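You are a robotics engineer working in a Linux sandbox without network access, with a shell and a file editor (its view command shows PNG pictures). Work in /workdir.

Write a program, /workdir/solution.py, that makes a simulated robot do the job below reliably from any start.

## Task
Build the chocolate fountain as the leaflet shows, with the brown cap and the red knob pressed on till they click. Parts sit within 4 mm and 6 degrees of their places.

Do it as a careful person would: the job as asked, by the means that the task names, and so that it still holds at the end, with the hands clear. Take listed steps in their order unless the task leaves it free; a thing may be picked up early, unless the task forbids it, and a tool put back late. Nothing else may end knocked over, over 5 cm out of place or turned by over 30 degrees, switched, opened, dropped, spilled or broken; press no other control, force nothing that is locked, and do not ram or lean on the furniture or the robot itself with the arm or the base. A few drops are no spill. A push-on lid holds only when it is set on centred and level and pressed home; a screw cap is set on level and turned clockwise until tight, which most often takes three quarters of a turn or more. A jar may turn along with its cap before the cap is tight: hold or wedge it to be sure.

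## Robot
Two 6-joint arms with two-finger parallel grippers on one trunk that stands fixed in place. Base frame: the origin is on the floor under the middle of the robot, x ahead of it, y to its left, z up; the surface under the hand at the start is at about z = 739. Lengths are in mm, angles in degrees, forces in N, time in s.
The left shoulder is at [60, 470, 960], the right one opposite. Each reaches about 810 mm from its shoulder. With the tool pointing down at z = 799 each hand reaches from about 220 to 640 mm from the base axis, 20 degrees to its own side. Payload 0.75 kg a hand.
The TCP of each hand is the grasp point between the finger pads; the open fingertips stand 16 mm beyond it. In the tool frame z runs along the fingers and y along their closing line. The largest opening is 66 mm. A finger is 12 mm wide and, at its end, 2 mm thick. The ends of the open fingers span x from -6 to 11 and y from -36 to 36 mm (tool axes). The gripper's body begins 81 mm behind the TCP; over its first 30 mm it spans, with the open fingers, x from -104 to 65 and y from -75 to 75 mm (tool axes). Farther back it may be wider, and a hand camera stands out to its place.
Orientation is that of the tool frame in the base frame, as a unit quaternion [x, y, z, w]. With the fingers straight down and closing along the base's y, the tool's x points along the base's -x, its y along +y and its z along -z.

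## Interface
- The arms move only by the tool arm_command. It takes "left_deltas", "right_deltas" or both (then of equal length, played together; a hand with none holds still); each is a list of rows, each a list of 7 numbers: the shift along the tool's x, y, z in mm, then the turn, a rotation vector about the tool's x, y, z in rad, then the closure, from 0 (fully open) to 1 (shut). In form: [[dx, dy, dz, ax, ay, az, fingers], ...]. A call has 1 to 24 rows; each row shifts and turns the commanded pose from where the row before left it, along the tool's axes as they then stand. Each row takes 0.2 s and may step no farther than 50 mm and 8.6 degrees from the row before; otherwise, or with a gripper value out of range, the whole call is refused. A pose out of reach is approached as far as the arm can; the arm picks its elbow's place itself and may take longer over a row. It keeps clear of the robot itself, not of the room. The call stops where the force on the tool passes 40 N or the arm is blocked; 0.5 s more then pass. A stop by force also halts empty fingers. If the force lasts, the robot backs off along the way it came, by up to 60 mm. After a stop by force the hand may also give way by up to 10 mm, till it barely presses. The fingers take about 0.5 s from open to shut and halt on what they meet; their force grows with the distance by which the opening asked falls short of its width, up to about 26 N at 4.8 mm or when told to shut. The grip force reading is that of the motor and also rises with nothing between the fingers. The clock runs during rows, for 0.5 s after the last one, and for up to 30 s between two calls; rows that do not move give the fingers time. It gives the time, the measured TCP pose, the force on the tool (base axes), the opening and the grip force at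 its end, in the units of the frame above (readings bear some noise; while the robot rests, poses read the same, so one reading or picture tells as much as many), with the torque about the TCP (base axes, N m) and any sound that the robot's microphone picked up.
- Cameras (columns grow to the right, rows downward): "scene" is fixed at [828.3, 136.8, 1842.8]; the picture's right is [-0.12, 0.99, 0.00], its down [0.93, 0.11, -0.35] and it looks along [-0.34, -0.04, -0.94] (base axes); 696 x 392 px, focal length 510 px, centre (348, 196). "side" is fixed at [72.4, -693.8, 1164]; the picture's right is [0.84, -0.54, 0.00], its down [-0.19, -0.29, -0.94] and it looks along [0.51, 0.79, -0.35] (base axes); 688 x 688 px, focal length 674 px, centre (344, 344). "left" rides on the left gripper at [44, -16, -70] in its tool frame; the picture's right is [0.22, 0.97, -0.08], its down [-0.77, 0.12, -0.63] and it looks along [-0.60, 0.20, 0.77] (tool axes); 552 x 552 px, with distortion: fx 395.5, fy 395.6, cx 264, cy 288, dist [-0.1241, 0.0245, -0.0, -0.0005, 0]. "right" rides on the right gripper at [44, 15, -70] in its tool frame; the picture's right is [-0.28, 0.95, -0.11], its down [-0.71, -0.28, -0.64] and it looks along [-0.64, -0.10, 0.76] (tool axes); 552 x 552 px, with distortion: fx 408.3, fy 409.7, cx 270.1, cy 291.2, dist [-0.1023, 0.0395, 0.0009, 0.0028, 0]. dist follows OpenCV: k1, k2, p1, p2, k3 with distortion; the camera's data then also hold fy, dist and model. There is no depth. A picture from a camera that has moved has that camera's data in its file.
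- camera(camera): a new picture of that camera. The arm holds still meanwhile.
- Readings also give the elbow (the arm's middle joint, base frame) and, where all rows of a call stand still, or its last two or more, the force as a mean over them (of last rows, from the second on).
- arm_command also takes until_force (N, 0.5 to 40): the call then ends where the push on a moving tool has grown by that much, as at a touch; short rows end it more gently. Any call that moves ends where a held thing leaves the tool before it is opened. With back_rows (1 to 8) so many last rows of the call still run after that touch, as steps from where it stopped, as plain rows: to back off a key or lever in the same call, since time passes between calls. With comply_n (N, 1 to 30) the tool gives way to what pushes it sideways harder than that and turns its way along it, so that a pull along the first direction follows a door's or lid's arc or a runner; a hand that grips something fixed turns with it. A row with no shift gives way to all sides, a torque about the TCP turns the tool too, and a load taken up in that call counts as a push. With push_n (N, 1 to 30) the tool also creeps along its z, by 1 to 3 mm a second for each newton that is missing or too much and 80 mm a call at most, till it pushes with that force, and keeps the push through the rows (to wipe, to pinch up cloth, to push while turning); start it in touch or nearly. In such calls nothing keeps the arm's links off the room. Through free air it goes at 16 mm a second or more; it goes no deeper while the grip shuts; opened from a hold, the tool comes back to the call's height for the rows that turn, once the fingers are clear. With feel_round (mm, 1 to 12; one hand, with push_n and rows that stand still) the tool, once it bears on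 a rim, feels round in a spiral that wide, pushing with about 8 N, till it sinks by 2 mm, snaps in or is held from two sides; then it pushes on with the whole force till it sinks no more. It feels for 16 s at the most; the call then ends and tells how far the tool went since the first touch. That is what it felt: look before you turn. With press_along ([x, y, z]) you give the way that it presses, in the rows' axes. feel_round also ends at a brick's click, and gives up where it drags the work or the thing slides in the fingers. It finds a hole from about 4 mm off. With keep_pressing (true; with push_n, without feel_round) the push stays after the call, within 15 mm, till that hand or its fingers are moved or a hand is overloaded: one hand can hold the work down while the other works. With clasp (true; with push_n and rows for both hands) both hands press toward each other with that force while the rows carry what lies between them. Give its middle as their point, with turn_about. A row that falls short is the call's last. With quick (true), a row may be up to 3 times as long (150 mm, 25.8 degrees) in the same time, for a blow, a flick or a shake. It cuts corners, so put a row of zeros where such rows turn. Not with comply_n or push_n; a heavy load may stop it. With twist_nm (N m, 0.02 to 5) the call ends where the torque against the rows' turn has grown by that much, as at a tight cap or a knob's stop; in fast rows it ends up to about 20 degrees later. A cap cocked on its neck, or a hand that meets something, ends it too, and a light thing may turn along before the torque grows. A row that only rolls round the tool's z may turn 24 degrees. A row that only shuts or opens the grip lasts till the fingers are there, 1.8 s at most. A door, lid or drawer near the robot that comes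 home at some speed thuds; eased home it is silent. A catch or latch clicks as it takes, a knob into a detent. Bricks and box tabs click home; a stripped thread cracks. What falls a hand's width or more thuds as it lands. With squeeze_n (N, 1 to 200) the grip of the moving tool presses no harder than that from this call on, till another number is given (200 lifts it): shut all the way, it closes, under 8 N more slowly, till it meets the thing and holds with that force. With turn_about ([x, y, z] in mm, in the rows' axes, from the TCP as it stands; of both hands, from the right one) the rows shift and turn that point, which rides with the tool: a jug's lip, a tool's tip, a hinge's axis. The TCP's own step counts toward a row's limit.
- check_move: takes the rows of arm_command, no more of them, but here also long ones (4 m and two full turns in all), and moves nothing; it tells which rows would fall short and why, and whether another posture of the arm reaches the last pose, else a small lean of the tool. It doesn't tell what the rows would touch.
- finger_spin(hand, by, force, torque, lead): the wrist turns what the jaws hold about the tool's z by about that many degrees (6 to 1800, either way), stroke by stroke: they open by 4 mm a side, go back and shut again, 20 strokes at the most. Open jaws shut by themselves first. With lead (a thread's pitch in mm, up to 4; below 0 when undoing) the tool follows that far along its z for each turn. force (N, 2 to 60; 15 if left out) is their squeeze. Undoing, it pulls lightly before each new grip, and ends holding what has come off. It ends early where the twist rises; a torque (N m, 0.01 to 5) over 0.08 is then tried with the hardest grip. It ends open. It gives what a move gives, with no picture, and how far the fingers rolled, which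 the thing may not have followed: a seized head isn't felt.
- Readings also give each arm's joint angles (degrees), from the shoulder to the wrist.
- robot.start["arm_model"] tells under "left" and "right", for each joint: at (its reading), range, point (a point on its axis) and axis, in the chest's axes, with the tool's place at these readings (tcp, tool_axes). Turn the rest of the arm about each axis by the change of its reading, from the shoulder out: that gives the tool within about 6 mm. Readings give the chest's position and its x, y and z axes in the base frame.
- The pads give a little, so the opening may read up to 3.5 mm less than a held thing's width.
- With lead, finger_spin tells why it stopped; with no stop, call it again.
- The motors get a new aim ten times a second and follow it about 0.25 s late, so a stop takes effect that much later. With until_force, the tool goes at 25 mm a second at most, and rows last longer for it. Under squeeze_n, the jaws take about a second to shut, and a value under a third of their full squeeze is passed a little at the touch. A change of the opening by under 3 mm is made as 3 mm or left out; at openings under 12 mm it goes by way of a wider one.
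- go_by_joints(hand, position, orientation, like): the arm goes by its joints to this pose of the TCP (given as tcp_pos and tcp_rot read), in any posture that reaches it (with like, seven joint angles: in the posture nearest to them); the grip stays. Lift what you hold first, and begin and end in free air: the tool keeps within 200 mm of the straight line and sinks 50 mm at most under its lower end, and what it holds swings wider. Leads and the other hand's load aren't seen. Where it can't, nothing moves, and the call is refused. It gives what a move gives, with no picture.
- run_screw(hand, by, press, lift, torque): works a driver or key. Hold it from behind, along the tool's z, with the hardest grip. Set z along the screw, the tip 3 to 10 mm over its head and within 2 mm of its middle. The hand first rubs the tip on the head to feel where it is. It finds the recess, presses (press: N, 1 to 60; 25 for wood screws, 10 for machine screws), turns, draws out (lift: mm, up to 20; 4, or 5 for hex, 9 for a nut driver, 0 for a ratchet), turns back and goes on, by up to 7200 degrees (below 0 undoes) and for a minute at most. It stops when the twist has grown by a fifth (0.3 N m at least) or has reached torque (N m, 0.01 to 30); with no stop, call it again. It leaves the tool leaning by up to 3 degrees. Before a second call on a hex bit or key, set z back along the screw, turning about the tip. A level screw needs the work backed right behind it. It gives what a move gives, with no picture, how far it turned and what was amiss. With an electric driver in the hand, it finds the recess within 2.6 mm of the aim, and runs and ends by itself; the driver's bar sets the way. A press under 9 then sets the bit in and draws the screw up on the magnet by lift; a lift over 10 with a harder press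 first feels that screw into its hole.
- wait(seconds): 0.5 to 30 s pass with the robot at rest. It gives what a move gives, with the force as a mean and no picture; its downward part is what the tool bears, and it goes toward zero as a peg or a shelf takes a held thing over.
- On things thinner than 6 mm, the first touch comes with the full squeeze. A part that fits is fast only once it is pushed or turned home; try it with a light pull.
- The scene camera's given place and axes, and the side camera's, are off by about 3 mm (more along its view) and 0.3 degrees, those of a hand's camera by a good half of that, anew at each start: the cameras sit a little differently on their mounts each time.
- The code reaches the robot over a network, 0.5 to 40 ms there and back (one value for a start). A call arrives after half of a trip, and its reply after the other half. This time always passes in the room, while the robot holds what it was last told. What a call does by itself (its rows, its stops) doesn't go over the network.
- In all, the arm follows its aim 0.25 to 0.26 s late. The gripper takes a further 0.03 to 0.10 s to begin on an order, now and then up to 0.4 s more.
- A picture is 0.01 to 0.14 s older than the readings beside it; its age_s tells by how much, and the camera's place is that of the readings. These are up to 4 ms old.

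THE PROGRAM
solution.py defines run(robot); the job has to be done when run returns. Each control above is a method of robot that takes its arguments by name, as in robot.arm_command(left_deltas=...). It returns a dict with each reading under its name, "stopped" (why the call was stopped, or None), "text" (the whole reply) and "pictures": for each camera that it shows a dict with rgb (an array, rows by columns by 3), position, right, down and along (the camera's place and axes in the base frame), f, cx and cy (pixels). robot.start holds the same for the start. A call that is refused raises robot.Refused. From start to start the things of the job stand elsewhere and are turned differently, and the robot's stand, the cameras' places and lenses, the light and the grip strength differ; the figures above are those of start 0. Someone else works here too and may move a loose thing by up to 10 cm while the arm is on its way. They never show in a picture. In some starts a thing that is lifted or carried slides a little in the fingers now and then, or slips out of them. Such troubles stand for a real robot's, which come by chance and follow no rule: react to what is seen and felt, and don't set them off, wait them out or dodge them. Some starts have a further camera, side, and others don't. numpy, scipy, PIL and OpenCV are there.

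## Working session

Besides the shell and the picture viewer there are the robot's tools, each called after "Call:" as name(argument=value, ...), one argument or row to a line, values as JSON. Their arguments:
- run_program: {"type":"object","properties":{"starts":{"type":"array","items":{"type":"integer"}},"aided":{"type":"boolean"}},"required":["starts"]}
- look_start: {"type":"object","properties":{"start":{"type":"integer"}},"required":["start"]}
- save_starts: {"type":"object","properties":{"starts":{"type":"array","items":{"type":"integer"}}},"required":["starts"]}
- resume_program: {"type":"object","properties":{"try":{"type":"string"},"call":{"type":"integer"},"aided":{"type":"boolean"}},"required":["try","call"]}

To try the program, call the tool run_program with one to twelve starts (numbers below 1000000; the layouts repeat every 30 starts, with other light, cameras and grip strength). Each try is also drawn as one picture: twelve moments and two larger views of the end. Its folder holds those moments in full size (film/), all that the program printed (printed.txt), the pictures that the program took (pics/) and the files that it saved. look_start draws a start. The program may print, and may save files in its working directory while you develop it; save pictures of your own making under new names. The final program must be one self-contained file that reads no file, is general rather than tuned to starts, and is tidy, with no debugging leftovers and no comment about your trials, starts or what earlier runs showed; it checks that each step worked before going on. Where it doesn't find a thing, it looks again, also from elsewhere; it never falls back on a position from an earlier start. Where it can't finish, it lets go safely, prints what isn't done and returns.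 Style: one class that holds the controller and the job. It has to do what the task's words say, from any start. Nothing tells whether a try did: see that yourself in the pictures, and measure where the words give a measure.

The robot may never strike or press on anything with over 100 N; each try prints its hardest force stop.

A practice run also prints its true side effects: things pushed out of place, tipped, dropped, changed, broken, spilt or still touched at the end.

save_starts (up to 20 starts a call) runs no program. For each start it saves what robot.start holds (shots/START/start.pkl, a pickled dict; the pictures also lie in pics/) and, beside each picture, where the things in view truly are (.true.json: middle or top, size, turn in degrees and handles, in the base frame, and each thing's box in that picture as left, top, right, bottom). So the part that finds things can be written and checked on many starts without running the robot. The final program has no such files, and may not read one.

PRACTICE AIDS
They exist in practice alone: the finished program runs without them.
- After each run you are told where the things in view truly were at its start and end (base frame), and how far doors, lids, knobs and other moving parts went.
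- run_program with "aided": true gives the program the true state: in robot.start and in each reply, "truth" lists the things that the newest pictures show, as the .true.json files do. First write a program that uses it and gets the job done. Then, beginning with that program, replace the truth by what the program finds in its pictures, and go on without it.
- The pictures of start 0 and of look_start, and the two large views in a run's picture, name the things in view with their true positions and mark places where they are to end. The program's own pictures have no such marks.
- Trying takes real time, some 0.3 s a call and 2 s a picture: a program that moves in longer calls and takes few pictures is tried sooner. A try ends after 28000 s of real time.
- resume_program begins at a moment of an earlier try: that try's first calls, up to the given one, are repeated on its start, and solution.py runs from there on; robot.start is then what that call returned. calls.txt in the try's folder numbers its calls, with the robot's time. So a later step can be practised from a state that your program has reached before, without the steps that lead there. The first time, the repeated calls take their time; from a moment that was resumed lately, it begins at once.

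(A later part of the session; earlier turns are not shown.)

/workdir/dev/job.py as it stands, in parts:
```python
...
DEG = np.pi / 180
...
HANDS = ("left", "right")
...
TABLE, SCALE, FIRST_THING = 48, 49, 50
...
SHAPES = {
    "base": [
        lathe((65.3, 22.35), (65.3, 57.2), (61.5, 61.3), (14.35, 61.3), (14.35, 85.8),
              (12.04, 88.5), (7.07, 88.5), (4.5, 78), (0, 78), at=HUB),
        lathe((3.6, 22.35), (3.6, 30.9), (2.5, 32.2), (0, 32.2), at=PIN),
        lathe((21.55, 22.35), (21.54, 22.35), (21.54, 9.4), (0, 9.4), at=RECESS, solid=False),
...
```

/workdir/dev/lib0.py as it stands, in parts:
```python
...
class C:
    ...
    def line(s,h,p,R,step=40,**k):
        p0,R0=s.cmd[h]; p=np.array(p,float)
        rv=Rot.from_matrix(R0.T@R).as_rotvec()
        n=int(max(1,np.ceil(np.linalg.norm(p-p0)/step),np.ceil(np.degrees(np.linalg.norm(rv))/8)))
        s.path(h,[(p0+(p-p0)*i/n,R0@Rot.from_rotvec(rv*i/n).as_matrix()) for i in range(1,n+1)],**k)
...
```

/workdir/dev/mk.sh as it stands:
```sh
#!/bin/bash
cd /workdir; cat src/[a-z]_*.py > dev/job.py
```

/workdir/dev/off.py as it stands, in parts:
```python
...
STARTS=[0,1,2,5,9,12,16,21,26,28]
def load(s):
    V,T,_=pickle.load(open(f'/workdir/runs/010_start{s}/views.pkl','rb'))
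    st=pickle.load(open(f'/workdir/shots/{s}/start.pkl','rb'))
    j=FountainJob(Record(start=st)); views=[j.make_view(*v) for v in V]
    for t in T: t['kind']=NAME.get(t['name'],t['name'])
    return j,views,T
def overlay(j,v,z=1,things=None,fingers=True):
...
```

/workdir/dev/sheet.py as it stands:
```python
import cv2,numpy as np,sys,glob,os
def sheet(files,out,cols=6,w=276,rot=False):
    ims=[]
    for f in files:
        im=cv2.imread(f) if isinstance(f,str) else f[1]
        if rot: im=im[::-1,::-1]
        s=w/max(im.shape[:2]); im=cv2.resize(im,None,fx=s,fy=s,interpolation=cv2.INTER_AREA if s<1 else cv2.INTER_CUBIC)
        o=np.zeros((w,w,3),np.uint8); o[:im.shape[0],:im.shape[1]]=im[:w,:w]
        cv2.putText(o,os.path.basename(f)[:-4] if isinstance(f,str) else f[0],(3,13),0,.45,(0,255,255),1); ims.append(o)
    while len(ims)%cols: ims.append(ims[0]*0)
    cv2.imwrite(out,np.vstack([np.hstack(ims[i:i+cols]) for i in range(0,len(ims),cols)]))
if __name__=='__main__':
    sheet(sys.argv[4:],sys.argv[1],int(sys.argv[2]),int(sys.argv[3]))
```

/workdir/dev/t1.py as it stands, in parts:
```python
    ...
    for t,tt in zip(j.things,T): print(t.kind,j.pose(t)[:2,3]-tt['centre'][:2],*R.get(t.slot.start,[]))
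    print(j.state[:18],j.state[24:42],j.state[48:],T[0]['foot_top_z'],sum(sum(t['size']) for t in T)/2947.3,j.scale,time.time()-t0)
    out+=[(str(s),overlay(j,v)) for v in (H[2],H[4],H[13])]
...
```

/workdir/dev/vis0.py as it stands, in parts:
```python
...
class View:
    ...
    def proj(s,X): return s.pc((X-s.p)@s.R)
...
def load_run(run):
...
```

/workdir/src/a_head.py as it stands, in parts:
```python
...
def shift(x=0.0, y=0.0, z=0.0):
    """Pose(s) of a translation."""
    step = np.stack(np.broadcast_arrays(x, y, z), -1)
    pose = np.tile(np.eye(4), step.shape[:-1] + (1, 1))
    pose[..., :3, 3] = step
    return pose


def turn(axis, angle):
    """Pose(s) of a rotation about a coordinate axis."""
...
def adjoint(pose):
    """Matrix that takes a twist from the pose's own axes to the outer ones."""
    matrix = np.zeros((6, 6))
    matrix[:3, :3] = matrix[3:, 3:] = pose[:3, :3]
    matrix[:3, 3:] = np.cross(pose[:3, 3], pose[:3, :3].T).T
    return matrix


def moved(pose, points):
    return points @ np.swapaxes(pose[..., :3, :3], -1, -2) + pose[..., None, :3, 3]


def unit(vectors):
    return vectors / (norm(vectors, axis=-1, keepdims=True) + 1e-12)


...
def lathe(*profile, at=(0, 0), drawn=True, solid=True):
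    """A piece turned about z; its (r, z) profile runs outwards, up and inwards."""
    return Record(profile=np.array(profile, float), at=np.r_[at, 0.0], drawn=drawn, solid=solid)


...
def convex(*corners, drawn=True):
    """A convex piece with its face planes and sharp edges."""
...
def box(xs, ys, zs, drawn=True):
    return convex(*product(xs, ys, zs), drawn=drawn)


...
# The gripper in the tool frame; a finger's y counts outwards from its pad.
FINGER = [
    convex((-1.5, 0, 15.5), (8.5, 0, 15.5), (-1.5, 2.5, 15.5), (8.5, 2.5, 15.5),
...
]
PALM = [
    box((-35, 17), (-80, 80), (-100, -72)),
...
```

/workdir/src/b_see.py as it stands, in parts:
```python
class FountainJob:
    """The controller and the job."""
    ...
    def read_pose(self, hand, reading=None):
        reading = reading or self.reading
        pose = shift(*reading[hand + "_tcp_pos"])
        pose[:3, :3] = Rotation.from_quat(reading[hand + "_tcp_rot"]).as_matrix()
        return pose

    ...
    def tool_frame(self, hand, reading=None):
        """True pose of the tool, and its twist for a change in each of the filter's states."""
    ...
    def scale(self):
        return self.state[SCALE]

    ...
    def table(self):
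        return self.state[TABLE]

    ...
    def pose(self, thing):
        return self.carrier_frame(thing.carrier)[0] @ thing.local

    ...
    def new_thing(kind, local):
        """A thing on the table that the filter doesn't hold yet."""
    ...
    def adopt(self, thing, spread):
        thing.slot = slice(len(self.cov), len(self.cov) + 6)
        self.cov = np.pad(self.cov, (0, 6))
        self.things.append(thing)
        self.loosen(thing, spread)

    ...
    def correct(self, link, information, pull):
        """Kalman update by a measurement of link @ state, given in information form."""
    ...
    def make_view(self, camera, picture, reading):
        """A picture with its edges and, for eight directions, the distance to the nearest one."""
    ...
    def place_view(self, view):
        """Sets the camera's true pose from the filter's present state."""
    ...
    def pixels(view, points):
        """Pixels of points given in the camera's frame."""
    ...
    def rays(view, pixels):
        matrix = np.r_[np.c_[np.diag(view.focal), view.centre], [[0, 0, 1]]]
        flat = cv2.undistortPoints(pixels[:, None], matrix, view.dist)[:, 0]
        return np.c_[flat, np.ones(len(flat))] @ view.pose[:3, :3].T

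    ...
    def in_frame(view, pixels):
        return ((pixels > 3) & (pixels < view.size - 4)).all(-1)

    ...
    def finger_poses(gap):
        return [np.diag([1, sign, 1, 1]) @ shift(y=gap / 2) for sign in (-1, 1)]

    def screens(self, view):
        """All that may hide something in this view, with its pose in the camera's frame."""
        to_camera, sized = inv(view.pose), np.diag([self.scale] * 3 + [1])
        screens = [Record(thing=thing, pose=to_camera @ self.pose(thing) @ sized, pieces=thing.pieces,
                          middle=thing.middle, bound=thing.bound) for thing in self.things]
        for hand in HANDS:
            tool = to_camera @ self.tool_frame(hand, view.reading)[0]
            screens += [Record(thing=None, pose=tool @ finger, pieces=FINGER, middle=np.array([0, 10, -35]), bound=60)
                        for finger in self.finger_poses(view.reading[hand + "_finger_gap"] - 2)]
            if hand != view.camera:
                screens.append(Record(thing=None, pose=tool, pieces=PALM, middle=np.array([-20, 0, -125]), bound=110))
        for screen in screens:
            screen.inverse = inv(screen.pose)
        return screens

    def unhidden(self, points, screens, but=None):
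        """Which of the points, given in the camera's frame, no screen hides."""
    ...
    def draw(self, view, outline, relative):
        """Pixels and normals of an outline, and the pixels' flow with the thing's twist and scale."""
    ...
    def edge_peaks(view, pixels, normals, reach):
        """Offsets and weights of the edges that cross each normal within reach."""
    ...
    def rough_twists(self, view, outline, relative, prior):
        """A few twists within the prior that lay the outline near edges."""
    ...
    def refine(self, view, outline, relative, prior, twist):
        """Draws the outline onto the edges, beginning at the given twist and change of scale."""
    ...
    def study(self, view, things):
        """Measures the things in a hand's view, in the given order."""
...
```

View /workdir/tmp/a.png

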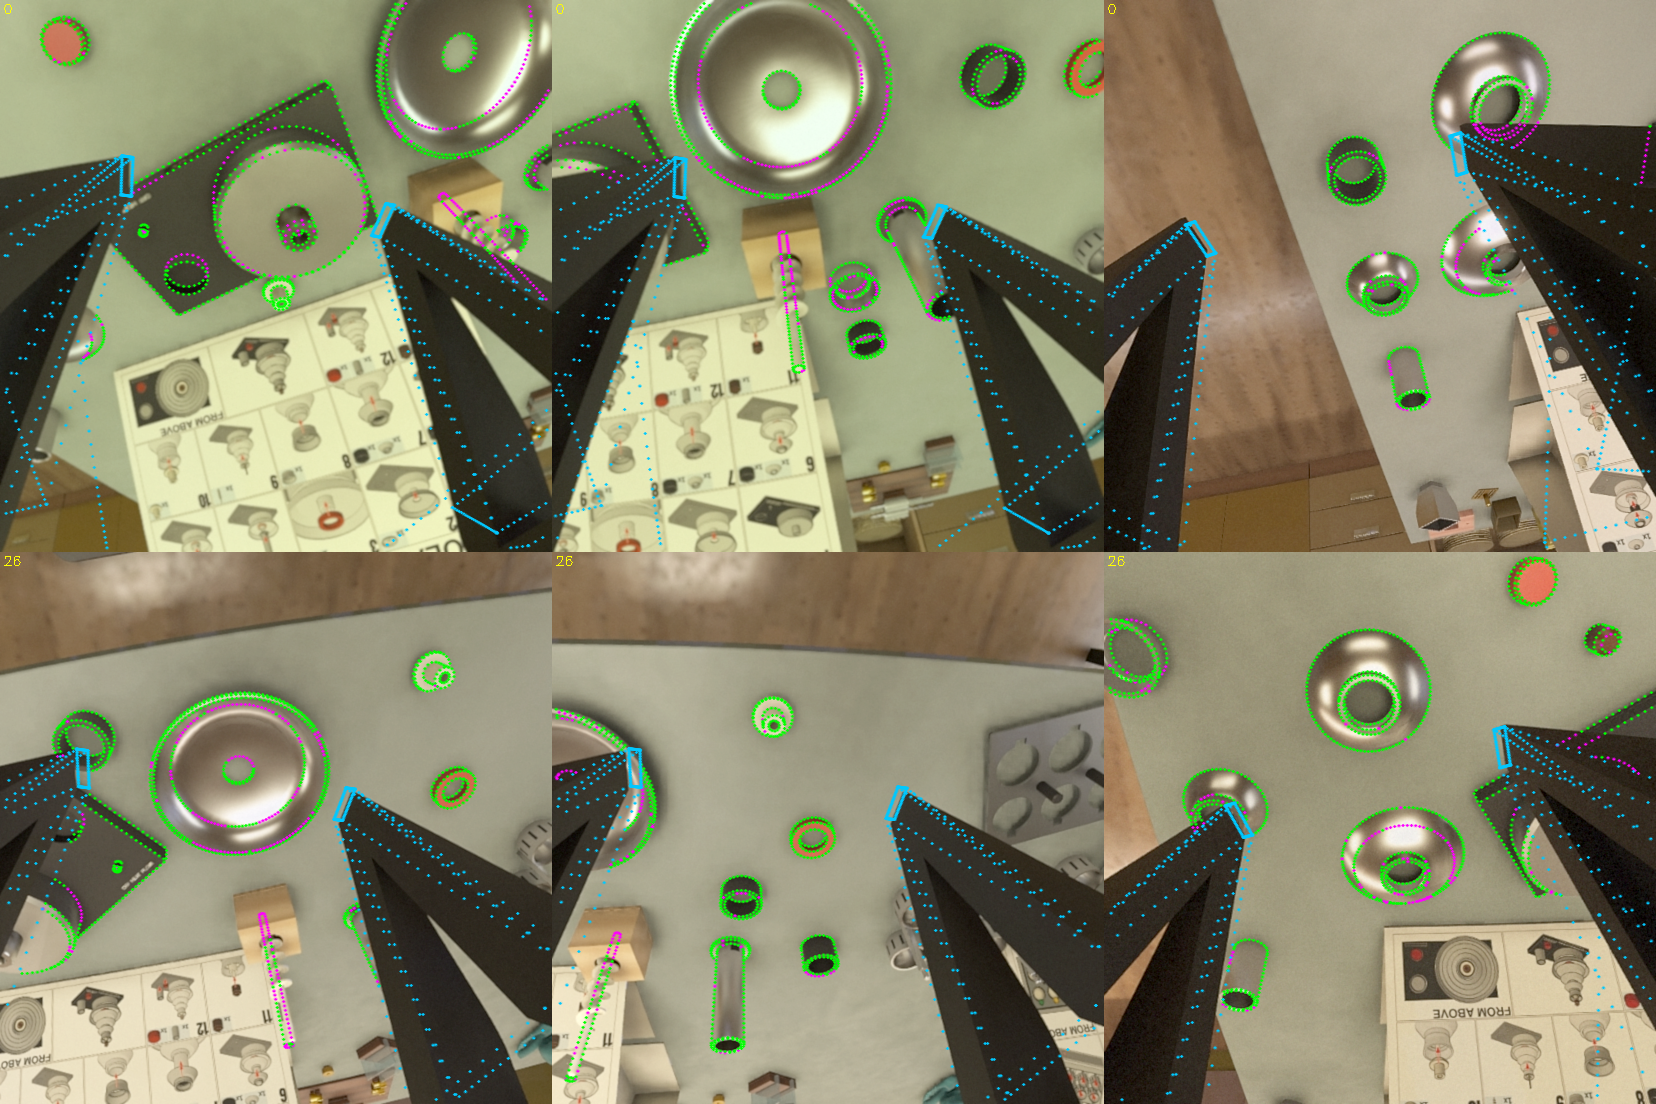

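```bash
cd /workdir && cat > dev/fing.py <<'EOF'
from off import *
import vis0
from scipy.optimize import least_squares
D=[]
def add(j,vs,key):
    v=vs[0]; g=np.array([x.rgb.max(2) for x in vs]).astype(np.float32); top=cv2.GaussianBlur(g.max(0),(0,0),.8)
    thr=(cv2.erode(top,np.ones((9,9)))+cv2.dilate(top,np.ones((9,9))))/2; con=cv2.dilate(top,np.ones((9,9)))-cv2.erode(top,np.ones((9,9)))
    m=np.where((con>50)&(cv2.erode(top,np.ones((9,9)))<70),top<thr,top<80).astype(np.uint8); m=cv2.morphologyEx(m,cv2.MORPH_OPEN,np.ones((5,5)))
    C=[c[:,0].astype(float) for c in cv2.findContours(m,cv2.RETR_EXTERNAL,cv2.CHAIN_APPROX_NONE)[0] if cv2.contourArea(c)>4000]; P=[]
    for c in C:
        h=cv2.convexHull(c.astype(np.float32)); c=c[((c>4)&(c<547)).all(1)]
        P.append(c[[cv2.pointPolygonTest(h,tuple(p),True)<12 for p in c]][::4])
    v.pose=np.eye(4); mount=inv(j.read_pose(v.camera,v.reading))@v.given
    mount[:3,:3]=Rotation.from_matrix([(inv(j.read_pose(x.camera,x.reading))@x.given)[:3,:3] for x in vs]).mean().as_matrix()
    P=np.vstack(P); D.append(Record(v=v,px=P,u=j.rays(v,P)[:,:2],mount=mount,gap=v.reading[v.camera+'_finger_gap'],key=key,top=top))
for s in STARTS:
    j,views,T=load(s)
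    for h in HANDS: add(j,[v for v in views if v.camera==h],len(D))
log,V=vis0.load_run('runs/005_start3')
for h in HANDS: add(j,[j.make_view(h,dict(v.c,rgb=v.rgb),v.e['last']) for v in V if v.name==h][::3],len(D))
known={20:[-2.46,.48,4.49],21:[3.14,1.57,-4.25]}
V0=np.array([(-1.5,0,15.5),(8.5,0,15.5),(-1.5,2,15.5),(8.5,2,15.5),(-14,0,-40),(22,0,-40),(-25,17,-40),(22,12,-40)],float)
def res(x):
    V=V0+x[:24].reshape(8,3); out=[(x[:24].reshape(8,3)*np.array([[1,10,3]]*2+[[1,3,3]]*2+[[.3,3,10]]*2+[[.3,.3,10]]*2)).ravel()*2]
    for d in D:
        t=x[24+3*d.key:27+3*d.key]; C=inv(d.mount@shift(*t)); e=[]
        for f in FountainJob.finger_poses(d.gap):
            p=moved(C@f,V); p=np.vstack([p[:4],p[:4]+(p[4:]-p[:4])*.85]); E=ConvexHull(p[:,:2]/p[:,2:]).equations; e.append((d.u@E[:,:2].T+E[:,2]).max(1))
        d.e=np.min(e,0)*400+.5; out.append(d.e*.5)
        out.append((t-d.mount[:3,:3].T@known[d.key])*3 if d.key in known else t/[2,2,4])
    return np.concatenate(out)
r=least_squares(res,np.zeros(24+66),loss='cauchy',f_scale=3,max_nfev=25); r=least_squares(res,r.x,loss='soft_l1',f_scale=1,max_nfev=25); res(r.x)
print(V0+r.x[:24].reshape(8,3)); print(r.x[24:].reshape(-1,3).T); print([round(np.median(abs(d.e)),1).item() for d in D]); print([d.mount[:3,:3].T@known[d.key] for d in D[20:]])
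out=[]
for d in D[::3]:
    im=cv2.cvtColor((255*(d.top/255)**.6).astype(np.uint8),cv2.COLOR_GRAY2BGR)
    for p,e in zip(d.px,d.e): cv2.circle(im,tuple(p.astype(int)),2,(0,255,0) if abs(e)<1.5 else (0,0,255) if e>0 else (255,0,0),-1)
    out.append(('',im))
sheet(out,'tmp/a.png',4,400)
EOF
export OMP_NUM_THREADS=1; time python3 dev/fing.py
```

```text
[[ -1.29  -0.34  15.48]
 [  8.62  -0.09  15.72]
 [ -1.53   2.    15.38]
 [  8.11   2.3   15.84]
 [ -4.3    0.05 -40.  ]
 [ 22.    -0.   -40.  ]
 [-32.1    7.78 -71.08]
 [ 20.16  24.03 -39.94]]
[[ 0.03 -0.55  1.75  1.5   1.19 -0.38  0.54 -2.91  0.29 -1.43  0.73  0.13 -0.16  0.77  1.61 -0.41  1.    0.46  1.49  0.05 -0.13  0.55]
 [-0.74  0.01  1.21 -1.98  0.58 -0.24 -0.83 -1.67 -1.41  0.23 -1.27 -0.62 -0.91 -1.92 -0.09 -0.97 -2.67  0.16  1.23 -0.38 -0.01 -0.48]
 [-0.49  0.11  4.37  3.36 -4.99  1.13  1.53  0.69  1.75 -0.94  1.13  2.34  3.11  0.8   0.88  2.79  6.63  0.49  3.89 -0.81  5.13 -5.65]]
[0.5, 0.5, 0.4, 0.3, 0.4, 0.3, 0.3, 0.5, 0.5, 0.4, 0.3, 0.4, 0.4, 0.4, 0.3, 0.4, 0.4, 0.3, 0.4, 0.4, 0.4, 0.6]
[array([-0.32, -0.36,  5.12]), array([ 0.8 , -0.7 , -5.41])]
real	0m35.706s
user	0m34.171s
sys	0m1.488s
```

View /workdir/tmp/a.png

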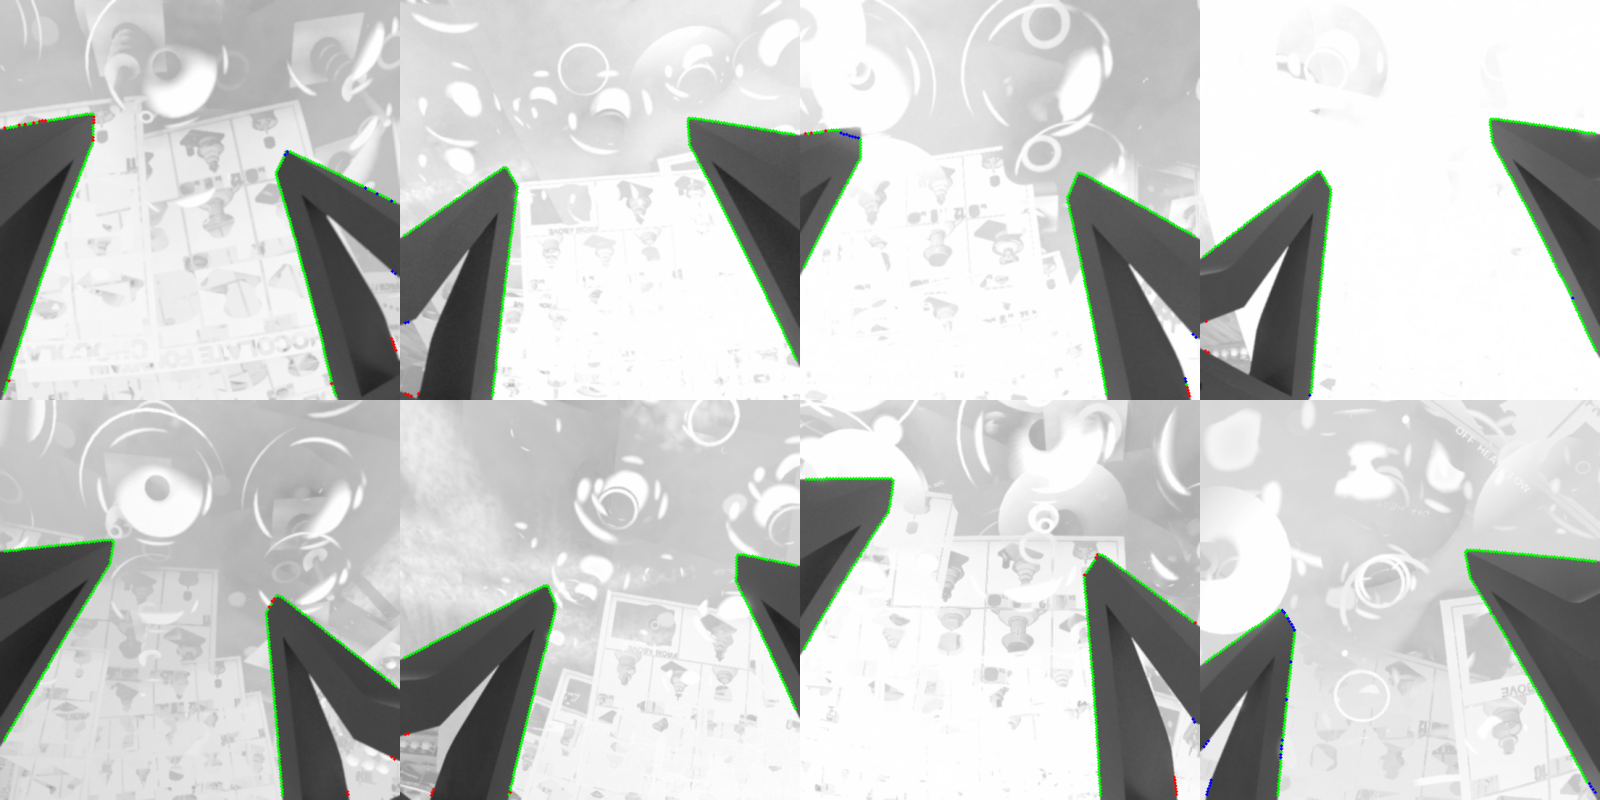

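```bash
cd /workdir && python3 - <<'EOF'
import re
p='src/a_head.py'; s=open(p).read()
a=s.index('FINGER = ['); b=s.index('PALM = [')
s=s[:a]+'''FINGER_SILHOUETTE = np.array([(-21.1, 4.87, -40), (-1.29, -0.34, 15.48), (8.62, -0.09, 15.72),
                              (8.11, 2.3, 15.84), (20.17, 24.05, -40)])
FINGER = [
    convex(*product((-2, 9.3), (0, 3), (16,)), (-26, 6, -52), (25, 4, -52), (-26, 28, -52), (24, 30, -52)),
    box((-35, 22), (6, 34), (-72, -52)),
]
'''+s[b:]
open(p,'w').write(s)
p='src/b_see.py'; s=open(p).read()
s=s.replace('"_finger_gap"] - 2)','"_finger_gap"] - 1)')
s+='''
    def calibrate_mount(self, view):
        """Corrects the camera's place on its hand by the silhouette of the open fingers."""
        hand = view.camera
        corners = np.array([moved(finger, FINGER_SILHOUETTE)
                            for finger in self.finger_poses(view.reading[hand + "_finger_gap"])])
        edges = np.stack([corners[:, :-1], corners[:, 1:]], 2).reshape(-1, 2, 3)
        points = np.linspace(edges[:, 0], edges[:, 1], 22)[1:-1].reshape(-1, 3)
        tangents = np.tile(unit(edges[:, 1] - edges[:, 0]), (20, 1))
        self.place_view(view)
        tool, basis = self.tool_frame(hand, view.reading)
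        relative = inv(view.pose) @ tool
        shown = self.in_frame(view, self.pixels(view, moved(relative, points)))
        outline = Record(points=points[shown], tangents=tangents[shown], share=0.01, mm_per_px=0.2)
        link = np.pad(adjoint(inv(tool)) @ (basis - view.basis), ((0, 1), (0, 0)))
        prior = link @ self.cov @ link.T
        match = max((self.refine(view, outline, relative, prior, twist)
                     for twist in self.rough_twists(view, outline, relative, prior)[0]), key=lambda match: match.score)
        if match.score > 0.7:
            self.correct(link, match.information, match.pull)
        return match.score > 0.7
'''
open(p,'w').write(s)
EOF
dev/mk.sh
cat >> dev/off.py <<'EOF'
def calib(s):
    j,views,T=load(s); H=[v for v in views if v.camera in HANDS]
    ok=[j.calibrate_mount(v) for v in H[::3]]
    b=j.new_thing('base',shift(*T[0]['centre'][:2])@turn(Z,T[0]['yaw'])); j.adopt(b,(6,0,0,2))
    for v in H: j.study(v,[b])
    for t in T[1:]:
        if t['kind']!='auger': j.adopt(j.new_thing(t['kind'],shift(*t['centre'][:2])),(4,0,0,0))
    for v in H: j.study(v,j.things)
    for v in views: j.place_view(v)
    print(s,sum(ok),j.state[12:15],j.state[36:39],j.table.round(1),T[0]['foot_top_z'][0],round(sum(sum(t['size']) for t in T)/2947.3,4),j.scale.round(4))
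    return j,views,T
def rect(j,v,F,a0,a1,b0,b1,k=1,st=50):
    A,B=np.meshgrid(np.arange(a0,a1,1/k),np.arange(b0,b1,1/k)); u=j.pixels(v,moved(inv(v.pose)@F,np.c_[A.ravel(),B.ravel(),0*A.ravel()])).reshape(*A.shape,2).astype(np.float32)
    im=cv2.remap(v.rgb[:,:,::-1].copy(),u,None,cv2.INTER_CUBIC); o=im.copy()
    if not st: return im
    for a in range(a0,a1,st): cv2.line(o,(int((a-a0)*k),0),(int((a-a0)*k),1999),(0,160,0) if a else (0,0,255)); cv2.putText(im,str(a),(int((a-a0)*k),30),0,.4,(255,0,0))
    for z in range(b0,b1,st): cv2.line(o,(0,int((z-b0)*k)),(1999,int((z-b0)*k)),(0,160,0) if z else (0,0,255)); cv2.putText(im,str(z),(0,int((z-b0)*k)),0,.4,(255,0,0))
    return cv2.addWeighted(im,.7,o,.3,0)
EOF
cat > dev/t2.py <<'EOF'
from off import *
from itertools import combinations
import vis0
out=[]
for s in STARTS[:9]:
    j,views,T=calib(s); H=[v for v in views if v.camera in HANDS]; t0=time.time(); sift=cv2.SIFT_create(800)
    for v in H:
        k,v.des=sift.detectAndCompute(cv2.cvtColor(v.rgb,cv2.COLOR_RGB2GRAY),None); v.kr=unit(j.rays(v,np.array([x.pt for x in k])))
    P=[]
    for a,b in combinations(H,2):
        base=b.pose[:3,3]-a.pose[:3,3]
        if not 60<norm(base)<330: continue
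        m=np.array([(x.queryIdx,x.trainIdx) for x,y in cv2.BFMatcher().knnMatch(a.des,b.des,k=2) if x.distance<.8*y.distance]).reshape(-1,2).astype(int)
        ra,rb=a.kr[m[:,0]],b.kr[m[:,1]]; n=np.cross(ra,rb); t=(np.cross(base,rb)*n).sum(1)/(n*n).sum(1); ok=(abs(unit(n)@base)<2)&(t>100)&(t<800)
        P.append(a.pose[:3,3]+(t[:,None]*ra)[ok])
    P=np.vstack(P)-[0,0,j.table]; P=P[(P[:,2]>15)&(P[:,0]>550)]; rng=np.random.default_rng(0); best=None
    for i in range(500):
        a,b,c=P[rng.choice(len(P),3,replace=False)]; n=unit(np.cross(b-a,c-a)); k=abs((P-a)@n)<3
        if norm(n)>.5 and (best is None or k.sum()>best.sum()): best=k
    Q=P[best]; c=Q.mean(0); n=np.linalg.svd(Q-c,full_matrices=False)[2][2]; n*=np.sign(n[2]); yaw=np.degrees(np.arctan2(-n[1],-n[0])); lean=np.degrees(np.arcsin(n[2]))
    R=turn(Z,yaw)@turn(Y,lean); o=c-R[:3,2]*c[2]/R[2,2]; L=moved(inv(shift(*o)@R),Q)
    print('   ',len(P),len(Q),yaw.round(1),lean.round(1),o,L.min(0),L.max(0),round(time.time()-t0,1))
    F=shift(*o)@shift(z=j.table)@R@np.array([[0,0,1,0],[-1,0,0,0],[0,-1,0,0],[0,0,0,1.]])
    v=max(views[:2],key=lambda v:unit(v.pose[:3,3]-F[:3,3])@n*v.focal[0]/norm(v.pose[:3,3]-F[:3,3]))
    out.append((str(s),rect(j,v,F,-300,300,-400,50)))
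log,V=vis0.load_run('runs/006_start3'); j.things=[]; j.state[12:15]=[-.3,-.4,5.1]
L=[v for v in V if v.name=='left']; print([v.e['last']['left_finger_gap'] for v in L])
for v in L[1:6:2]:
    out.append((str(v.e['last']['left_finger_gap']),overlay(j,j.make_view('left',dict(v.c,rgb=v.rgb),v.e['last']))))
sheet(out,'tmp/a.png',4,480)
EOF
export OMP_NUM_THREADS=1; python3 dev/t2.py
```

```text
0 6 [-0.16 -0.81 -0.33] [-0.58 -0.43  0.26] 736.9 739.0 0.9968 0.9938
    2407 1871 6.7 30.2 [643.79  84.35   0.  ] [  -3.39 -356.48   17.29] [  4.13 222.51 313.98] 1.3
1 6 [1.81 0.92 4.41] [ 1.75 -2.07  3.64] 743.5 745.0 0.9724 0.9739
    1793 1115 5.8 29.9 [705.47 -70.63   0.  ] [  -3.58 -284.48   17.06] [  3.33 264.23 280.25] 1.0
2 6 [ 1.23  0.62 -4.37] [ 0.07 -0.33  1.31] 742.5 744.0 0.9941 0.9935
    1874 1472 1.0 30.4 [639.37 -49.75  -0.  ] [  -3.48 -236.08   16.25] [  4.02 821.94 287.82] 1.0
5 5 [ 0.54 -1.05  1.78] [-2.69 -2.14  1.33] 733.2 734.0 0.9968 0.9947
    2300 1816 3.8 30.2 [645.71   1.6    0.  ] [  -3.52 -201.6    17.1 ] [  3.5  188.18 283.05] 1.0
9 6 [ 0.17 -1.39  2.32] [-1.1   0.27 -1.25] 747.4 749.0 1.0162 1.0195
    1129 878 -3.1 30.0 [687.13  23.92   0.  ] [  -3.18 -186.84   16.91] [  3.46 374.67 252.54] 0.9
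12 6 [ 0.96 -1.05  1.07] [ 0.42 -0.46  2.36] 737.5 737.0 1.0077 1.0067
    1918 1588 -3.7 30.1 [617.43  97.12   0.  ] [  -3.25 -333.87   17.09] [  2.95 198.77 306.05] 1.0
16 6 [-0.37 -0.72  3.  ] [ 0.81 -1.52 -0.21] 732.3 733.0 1.0145 1.0145
    2389 1832 0.5 29.9 [670.05   9.26   0.  ] [  -3.24 -206.86   17.12] [  2.93 185.99 274.52] 1.2
21 6 [ 1.68 -0.01  0.22] [-0.34 -0.99  2.44] 733.6 732.0 1.0097 1.012
    1603 977 -0.8 30.3 [727.07  36.38   0.  ] [  -3.09 -196.17   16.5 ] [  3.13 193.67 300.58] 0.9
26 6 [ 0.82 -2.76  6.43] [ 0.77 -0.33  1.  ] 739.4 742.0 0.9816 0.98
    1819 1293 -6.6 29.8 [713.01 -60.25   0.  ] [  -3.21 -432.43   16.35] [  3.39 945.93 274.45] 0.9
[65.9, 46.1, 20.0, 0.0]
```

View /workdir/tmp/a.png

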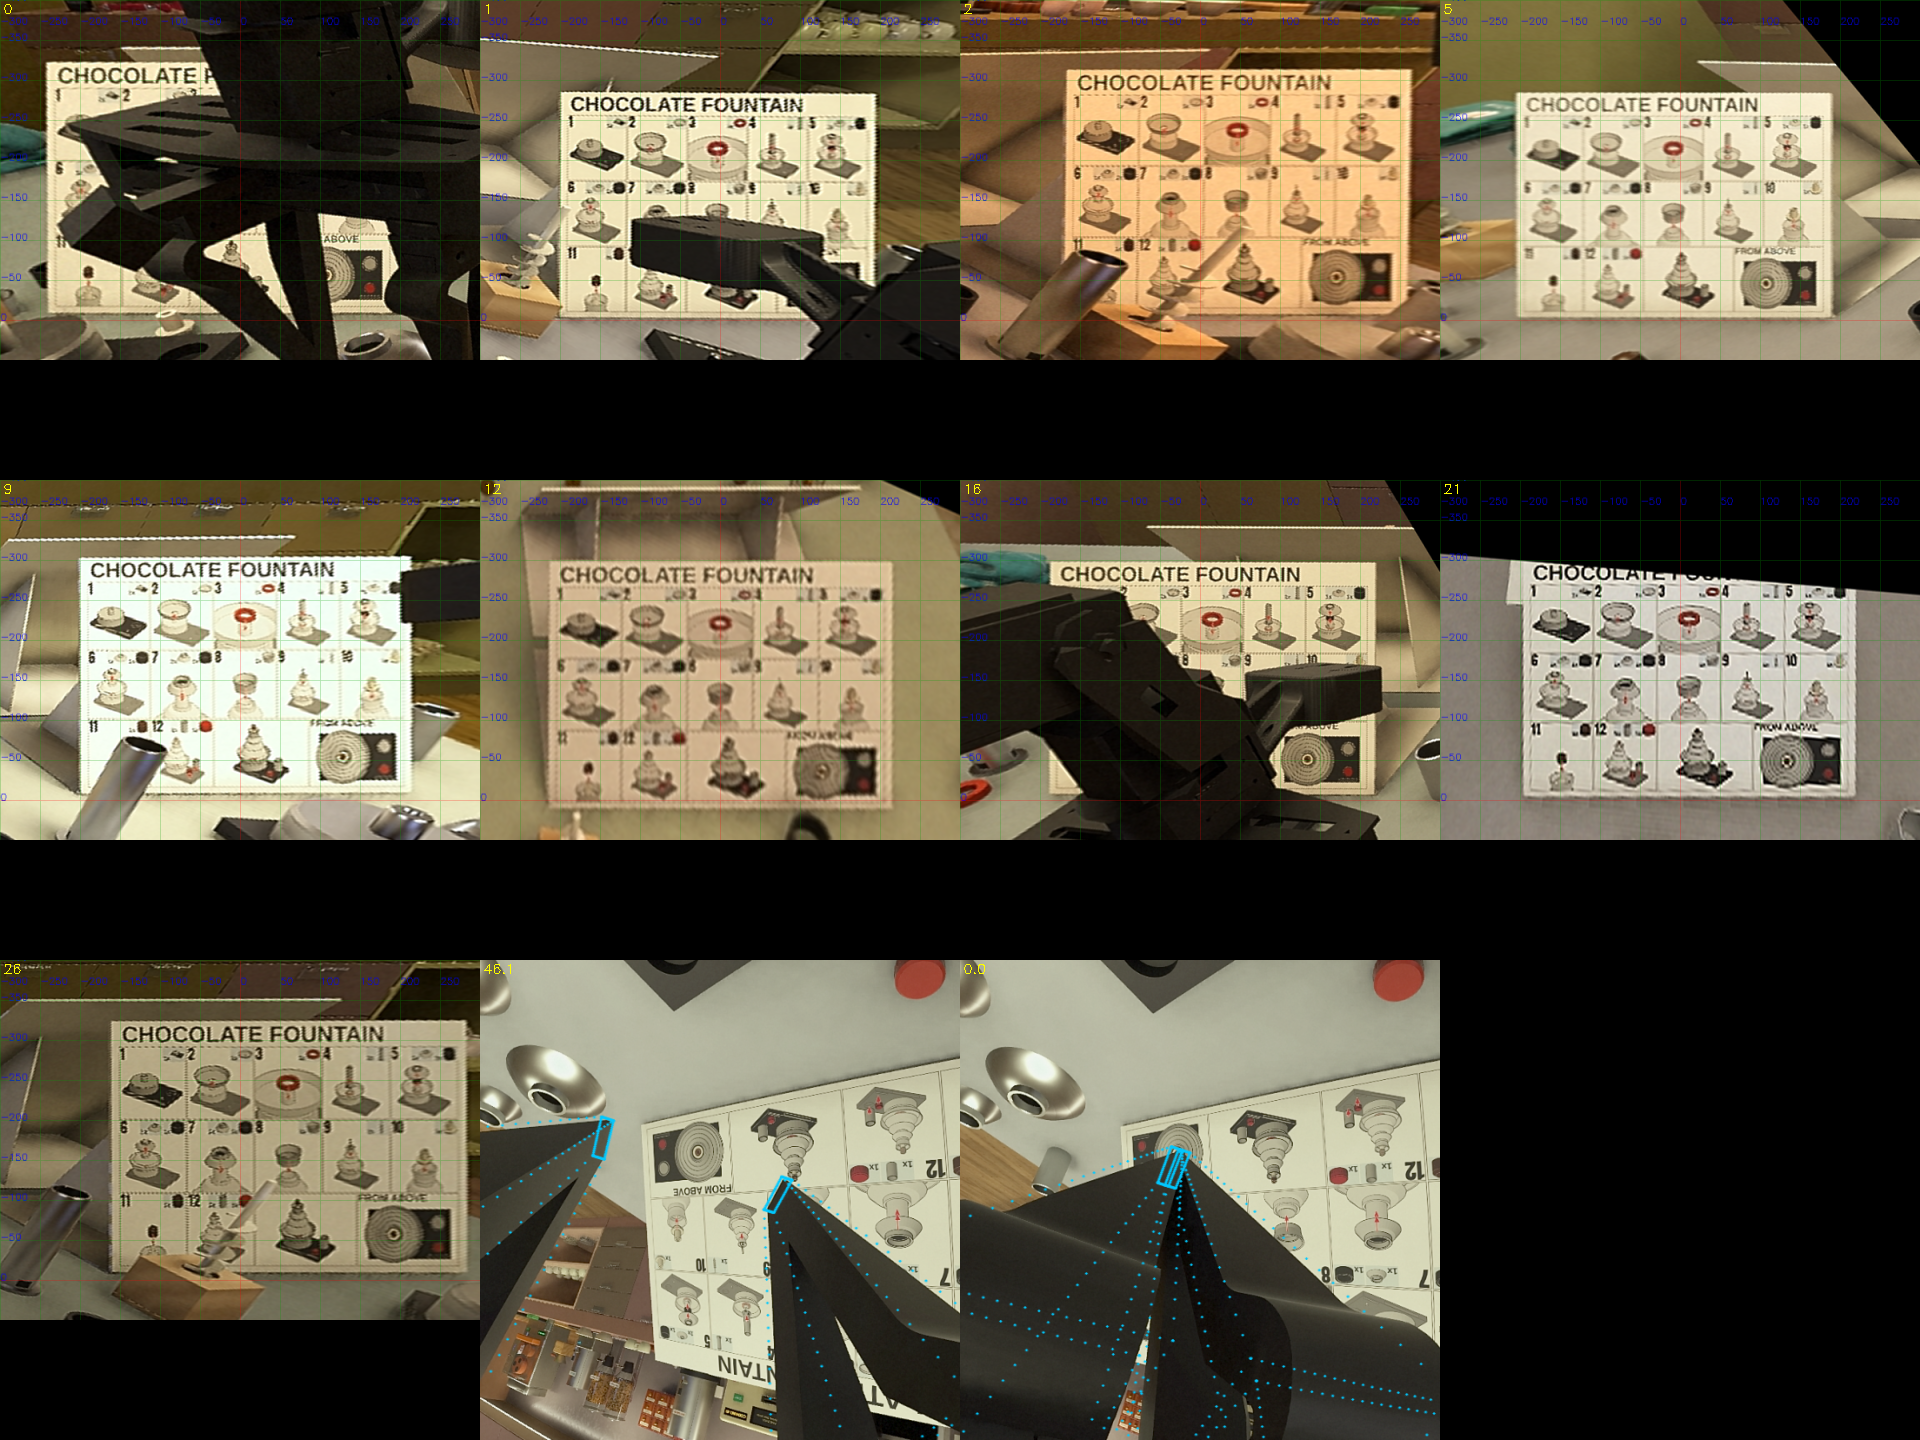

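```bash
cd /workdir && sed -i 's/box((-35, 22), (6, 34), (-72, -52))/box((-32, 24), (7, 34), (-72, -43))/' src/a_head.py && dev/mk.sh && cat > dev/t3.py <<'EOF'
from off import *
import vis0
out=[]
for s in (1,9,16,21):
    j,views,T=calib(s); H=[v for v in views if v.camera in HANDS]; t=T[11]; print(t)
    F=shift(*t['centre'][:2],j.table+50*j.scale)@turn(Z,t['yaw'])
    def good(v):
        P=moved(inv(v.pose)@F,np.array(list(product((-40,40),(-40,40),(0,)))))
        return (j.in_frame(v,j.pixels(v,P))&j.unhidden(P,j.screens(v))).sum()*1000-norm(P[0])
    out.append((str(s),rect(j,max(H,key=good),F@np.diag([j.scale]*3+[1]),-50,50,-50,50,4,10)))
log,V=vis0.load_run('runs/005_start3'); G,objs,P=pickle.load(open('tmp/geo2.pkl','rb')); p=objs[11]['p']; L=[]
for v,(pp,R,sc) in zip(V,P):
    if v.name not in HANDS or sc<.6: continue
    v.p,v.R=pp,R; k=v.ok(v.proj(p+np.outer(np.arange(55,180,10),[0,0,1]))).mean(); d=pp-p-[0,0,110]
    L.append((k*norm(d[:2])/norm(d)**2,v))
for _,v in sorted(L,key=lambda a:-a[0])[:4]:
    w=j.make_view(v.name,dict(v.c,rgb=v.rgb),v.e['last']); w.pose=shift(*v.p); w.pose[:3,:3]=v.R; d=v.p-p; a=np.degrees(np.arctan2(d[1],d[0]))
    F=shift(*p)@turn(Z,a)@np.array([[0,0,1,0],[1,0,0,0],[0,-1,0,0],[0,0,0,1.]])@np.diag([.9675]*3+[1])
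    out.append(('%.0f %.0f %.0f'%(a,norm(d[:2]),d[2]),rect(j,w,F,-50,50,-190,-30,3,10)))
sheet(out,'tmp/a.png',4,480)
EOF
export OMP_NUM_THREADS=1; python3 dev/t3.py
```

```text
1 6 [1.81 0.92 4.41] [ 1.75 -2.07  3.64] 743.5 745.0 0.9724 0.9739
{'name': 'white auger', 'centre': [692.0, 198.0, 833.0], 'size': [25.0, 25.0, 164.0], 'yaw': 120.0, 'tilt': 0, 'foot_top_z': [751.0, 915.0], 'kind': 'auger'}
9 6 [ 0.17 -1.39  2.32] [-1.1   0.27 -1.25] 747.4 749.0 1.0162 1.0195
{'name': 'white auger', 'centre': [743.0, 386.0, 841.0], 'size': [26.0, 26.0, 172.0], 'yaw': -29.0, 'tilt': 0, 'foot_top_z': [755.0, 926.0], 'kind': 'auger'}
16 6 [-0.37 -0.72  3.  ] [ 0.81 -1.52 -0.21] 732.3 733.0 1.0145 1.0145
{'name': 'white auger', 'centre': [554.0, 286.0, 825.0], 'size': [26.0, 26.0, 171.0], 'yaw': -32.0, 'tilt': 0, 'foot_top_z': [739.0, 910.0], 'kind': 'auger'}
21 6 [ 1.68 -0.01  0.22] [-0.34 -0.99  2.44] 733.6 732.0 1.0097 1.012
{'name': 'white auger', 'centre': [501.0, 521.0, 823.0], 'size': [26.0, 26.0, 170.0], 'yaw': -137.0, 'tilt': 0, 'foot_top_z': [738.0, 908.0], 'kind': 'auger'}
```

View /workdir/tmp/a.png

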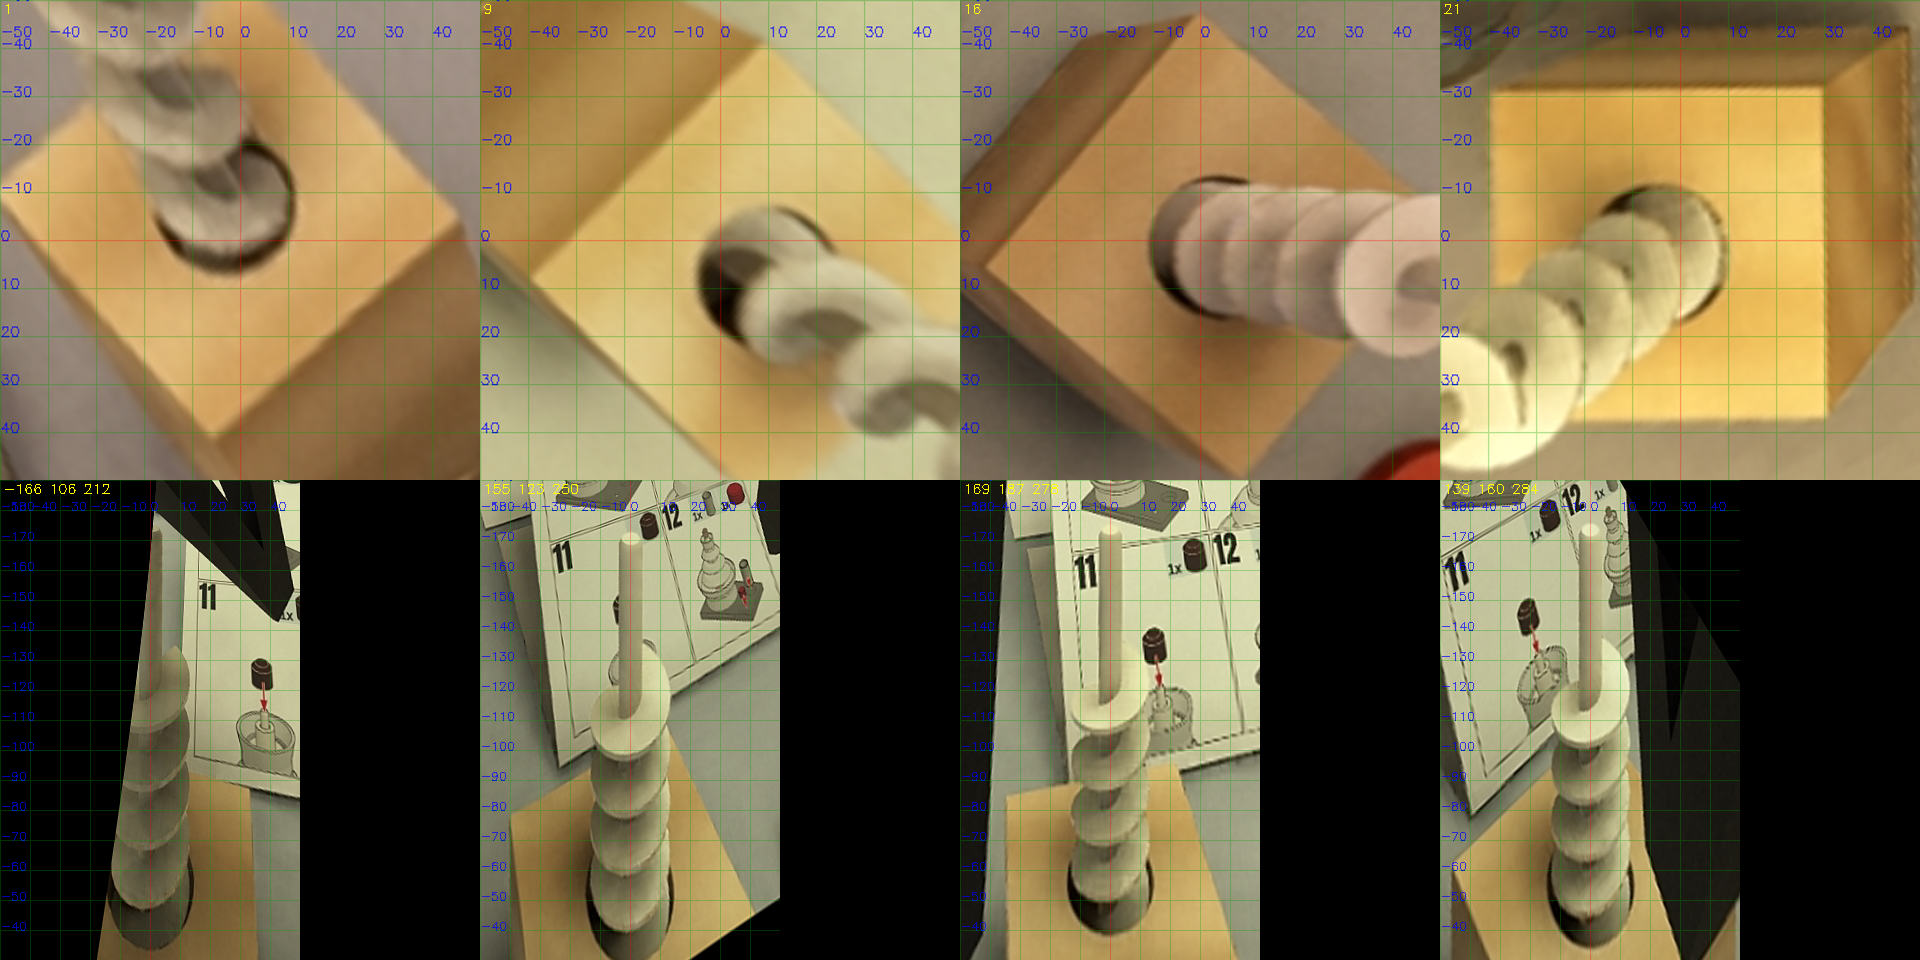

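```bash
cd /workdir && cat > dev/t4.py <<'EOF'
from off import *
import vis0, job
from scipy.optimize import minimize
def blk(a,h,r): return [box((-a,a),(-a,a),(0,h)),lathe((r+.01,h),(r,h),(r,6),(0,6),solid=False)]
def sc(j,v,P,Tn,rel):
    p,n,_=j.draw(v,Record(points=P,tangents=Tn),rel); off,w=j.edge_peaks(v,p,n,6); return lambda t:(w*np.exp(-.5*(off/t)**2)).max(1)
for s in (1,9,16,21):
    j,views,T=calib(s); H=[v for v in views if v.camera in HANDS]; c=T[11]['centre']; S=[j.screens(v) for v in H]
    def f(x,t):
        SHAPES['block']=blk(*x[3:]); b=j.new_thing('block',shift(c[0]+x[0],c[1]+x[1])@turn(Z,x[2])); r=[]
        for v,sn in zip(H[:9],S):
            rel=inv(v.pose)@j.pose(b); o=j.outline(v,b,rel,sn)
            if o: r.append(sc(j,v,o.points,o.tangents,rel)(t))
        return -np.concatenate(r).mean()
    x=min((np.array([0,0,a,33.5,57,14.3]) for a in range(0,90,4)),key=lambda x:f(x,3))
    for t in(2.5,1): r=minimize(f,x,args=(t,),method='Nelder-Mead',options=dict(initial_simplex=x+np.r_[np.zeros((1,6)),np.eye(6)]*t/2,maxfev=150)); x=r.x
    print(x,r.fun,x[3:]*j.scale)
log,V=vis0.load_run('runs/005_start3'); G,objs,P=pickle.load(open('tmp/geo2.pkl','rb')); p=objs[11]['p']; L=[]; j.state[SCALE]=.9675
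for v,(pp,R,s) in zip(V,P):
    if v.name not in HANDS or s<.6: continue
    v.p,v.R=pp,R; k=v.ok(v.proj(p+np.outer(np.arange(55,180,10),[0,0,1]))).mean(); d=pp-p-[0,0,110]
    if k>.9 and norm(d)<300: w=j.make_view(v.name,dict(v.c,rgb=v.rgb),v.e['last']); w.pose=shift(*v.p); w.pose[:3,:3]=v.R; L.append(w)
def g(x,t):
    r=[]
    for v in L:
        a=np.arange(0,3.1*2*np.pi,.1); th=x[0]*DEG-a; d=v.pose[:3,3]-p; k=np.cos(th-np.arctan2(d[1],d[0]))>-.1
        for dz in(0,x[4]):
            Pn=np.c_[x[3]*np.cos(th),x[3]*np.sin(th),6+x[1]-dz-x[2]*a/2/np.pi]*.9675; Tn=unit(np.c_[-np.sin(th),np.cos(th),0*a+x[2]/2/np.pi/13])
            r.append(sc(j,v,Pn[k],Tn[k],inv(v.pose)@shift(*p))(t))
    return -np.concatenate(r).mean()
x=min((np.array([-29,z,pt,13,1.5]) for z in range(110,131) for pt in(19,20,21,22)),key=lambda x:g(x,2))
for t in(1.5,.8): r=minimize(lambda y:g(np.r_[-29,y],t),x[1:],method='Nelder-Mead',options=dict(initial_simplex=x[1:]+np.r_[np.zeros((1,4)),np.eye(4)]*.4)); x[1:]=r.x
print(len(L),x,r.fun)
EOF
export OMP_NUM_THREADS=1; python3 dev/t4.py; python3 - <<'EOF'
import cv2,glob
im=cv2.imread(glob.glob('/workdir/runs/010_start26/pics/034_right.png')[0])[::-1,::-1]
cv2.imwrite('/workdir/tmp/a.png',cv2.resize(im[0:310,0:500],None,fx=2.6,fy=2.6,interpolation=cv2.INTER_CUBIC))
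EOF
```

```text
1 6 [1.81 0.92 4.41] [ 1.75 -2.07  3.64] 743.5 745.0 0.9724 0.9739
[ 0.16  0.68 78.1  33.8  57.04 13.85] -0.7243777116513265 [32.92 55.56 13.49]
9 6 [ 0.17 -1.39  2.32] [-1.1   0.27 -1.25] 747.4 749.0 1.0162 1.0195
[ 2.46  1.22 15.57 33.7  56.42 13.34] -0.6357886268542557 [34.35 57.52 13.6 ]
16 6 [-0.37 -0.72  3.  ] [ 0.81 -1.52 -0.21] 732.3 733.0 1.0145 1.0145
[ 0.02  0.7   7.73 33.58 57.97 14.24] -0.7045879039986621 [34.07 58.81 14.44]
21 6 [ 1.68 -0.01  0.22] [-0.34 -0.99  2.44] 733.6 732.0 1.0097 1.012
[ 1.38  0.46 41.96 33.77 57.13 11.57] -0.6421030938898649 [34.18 57.81 11.7 ]
8 [-29.   121.29  18.01  13.1   -0.05] -0.6982089630662391
```

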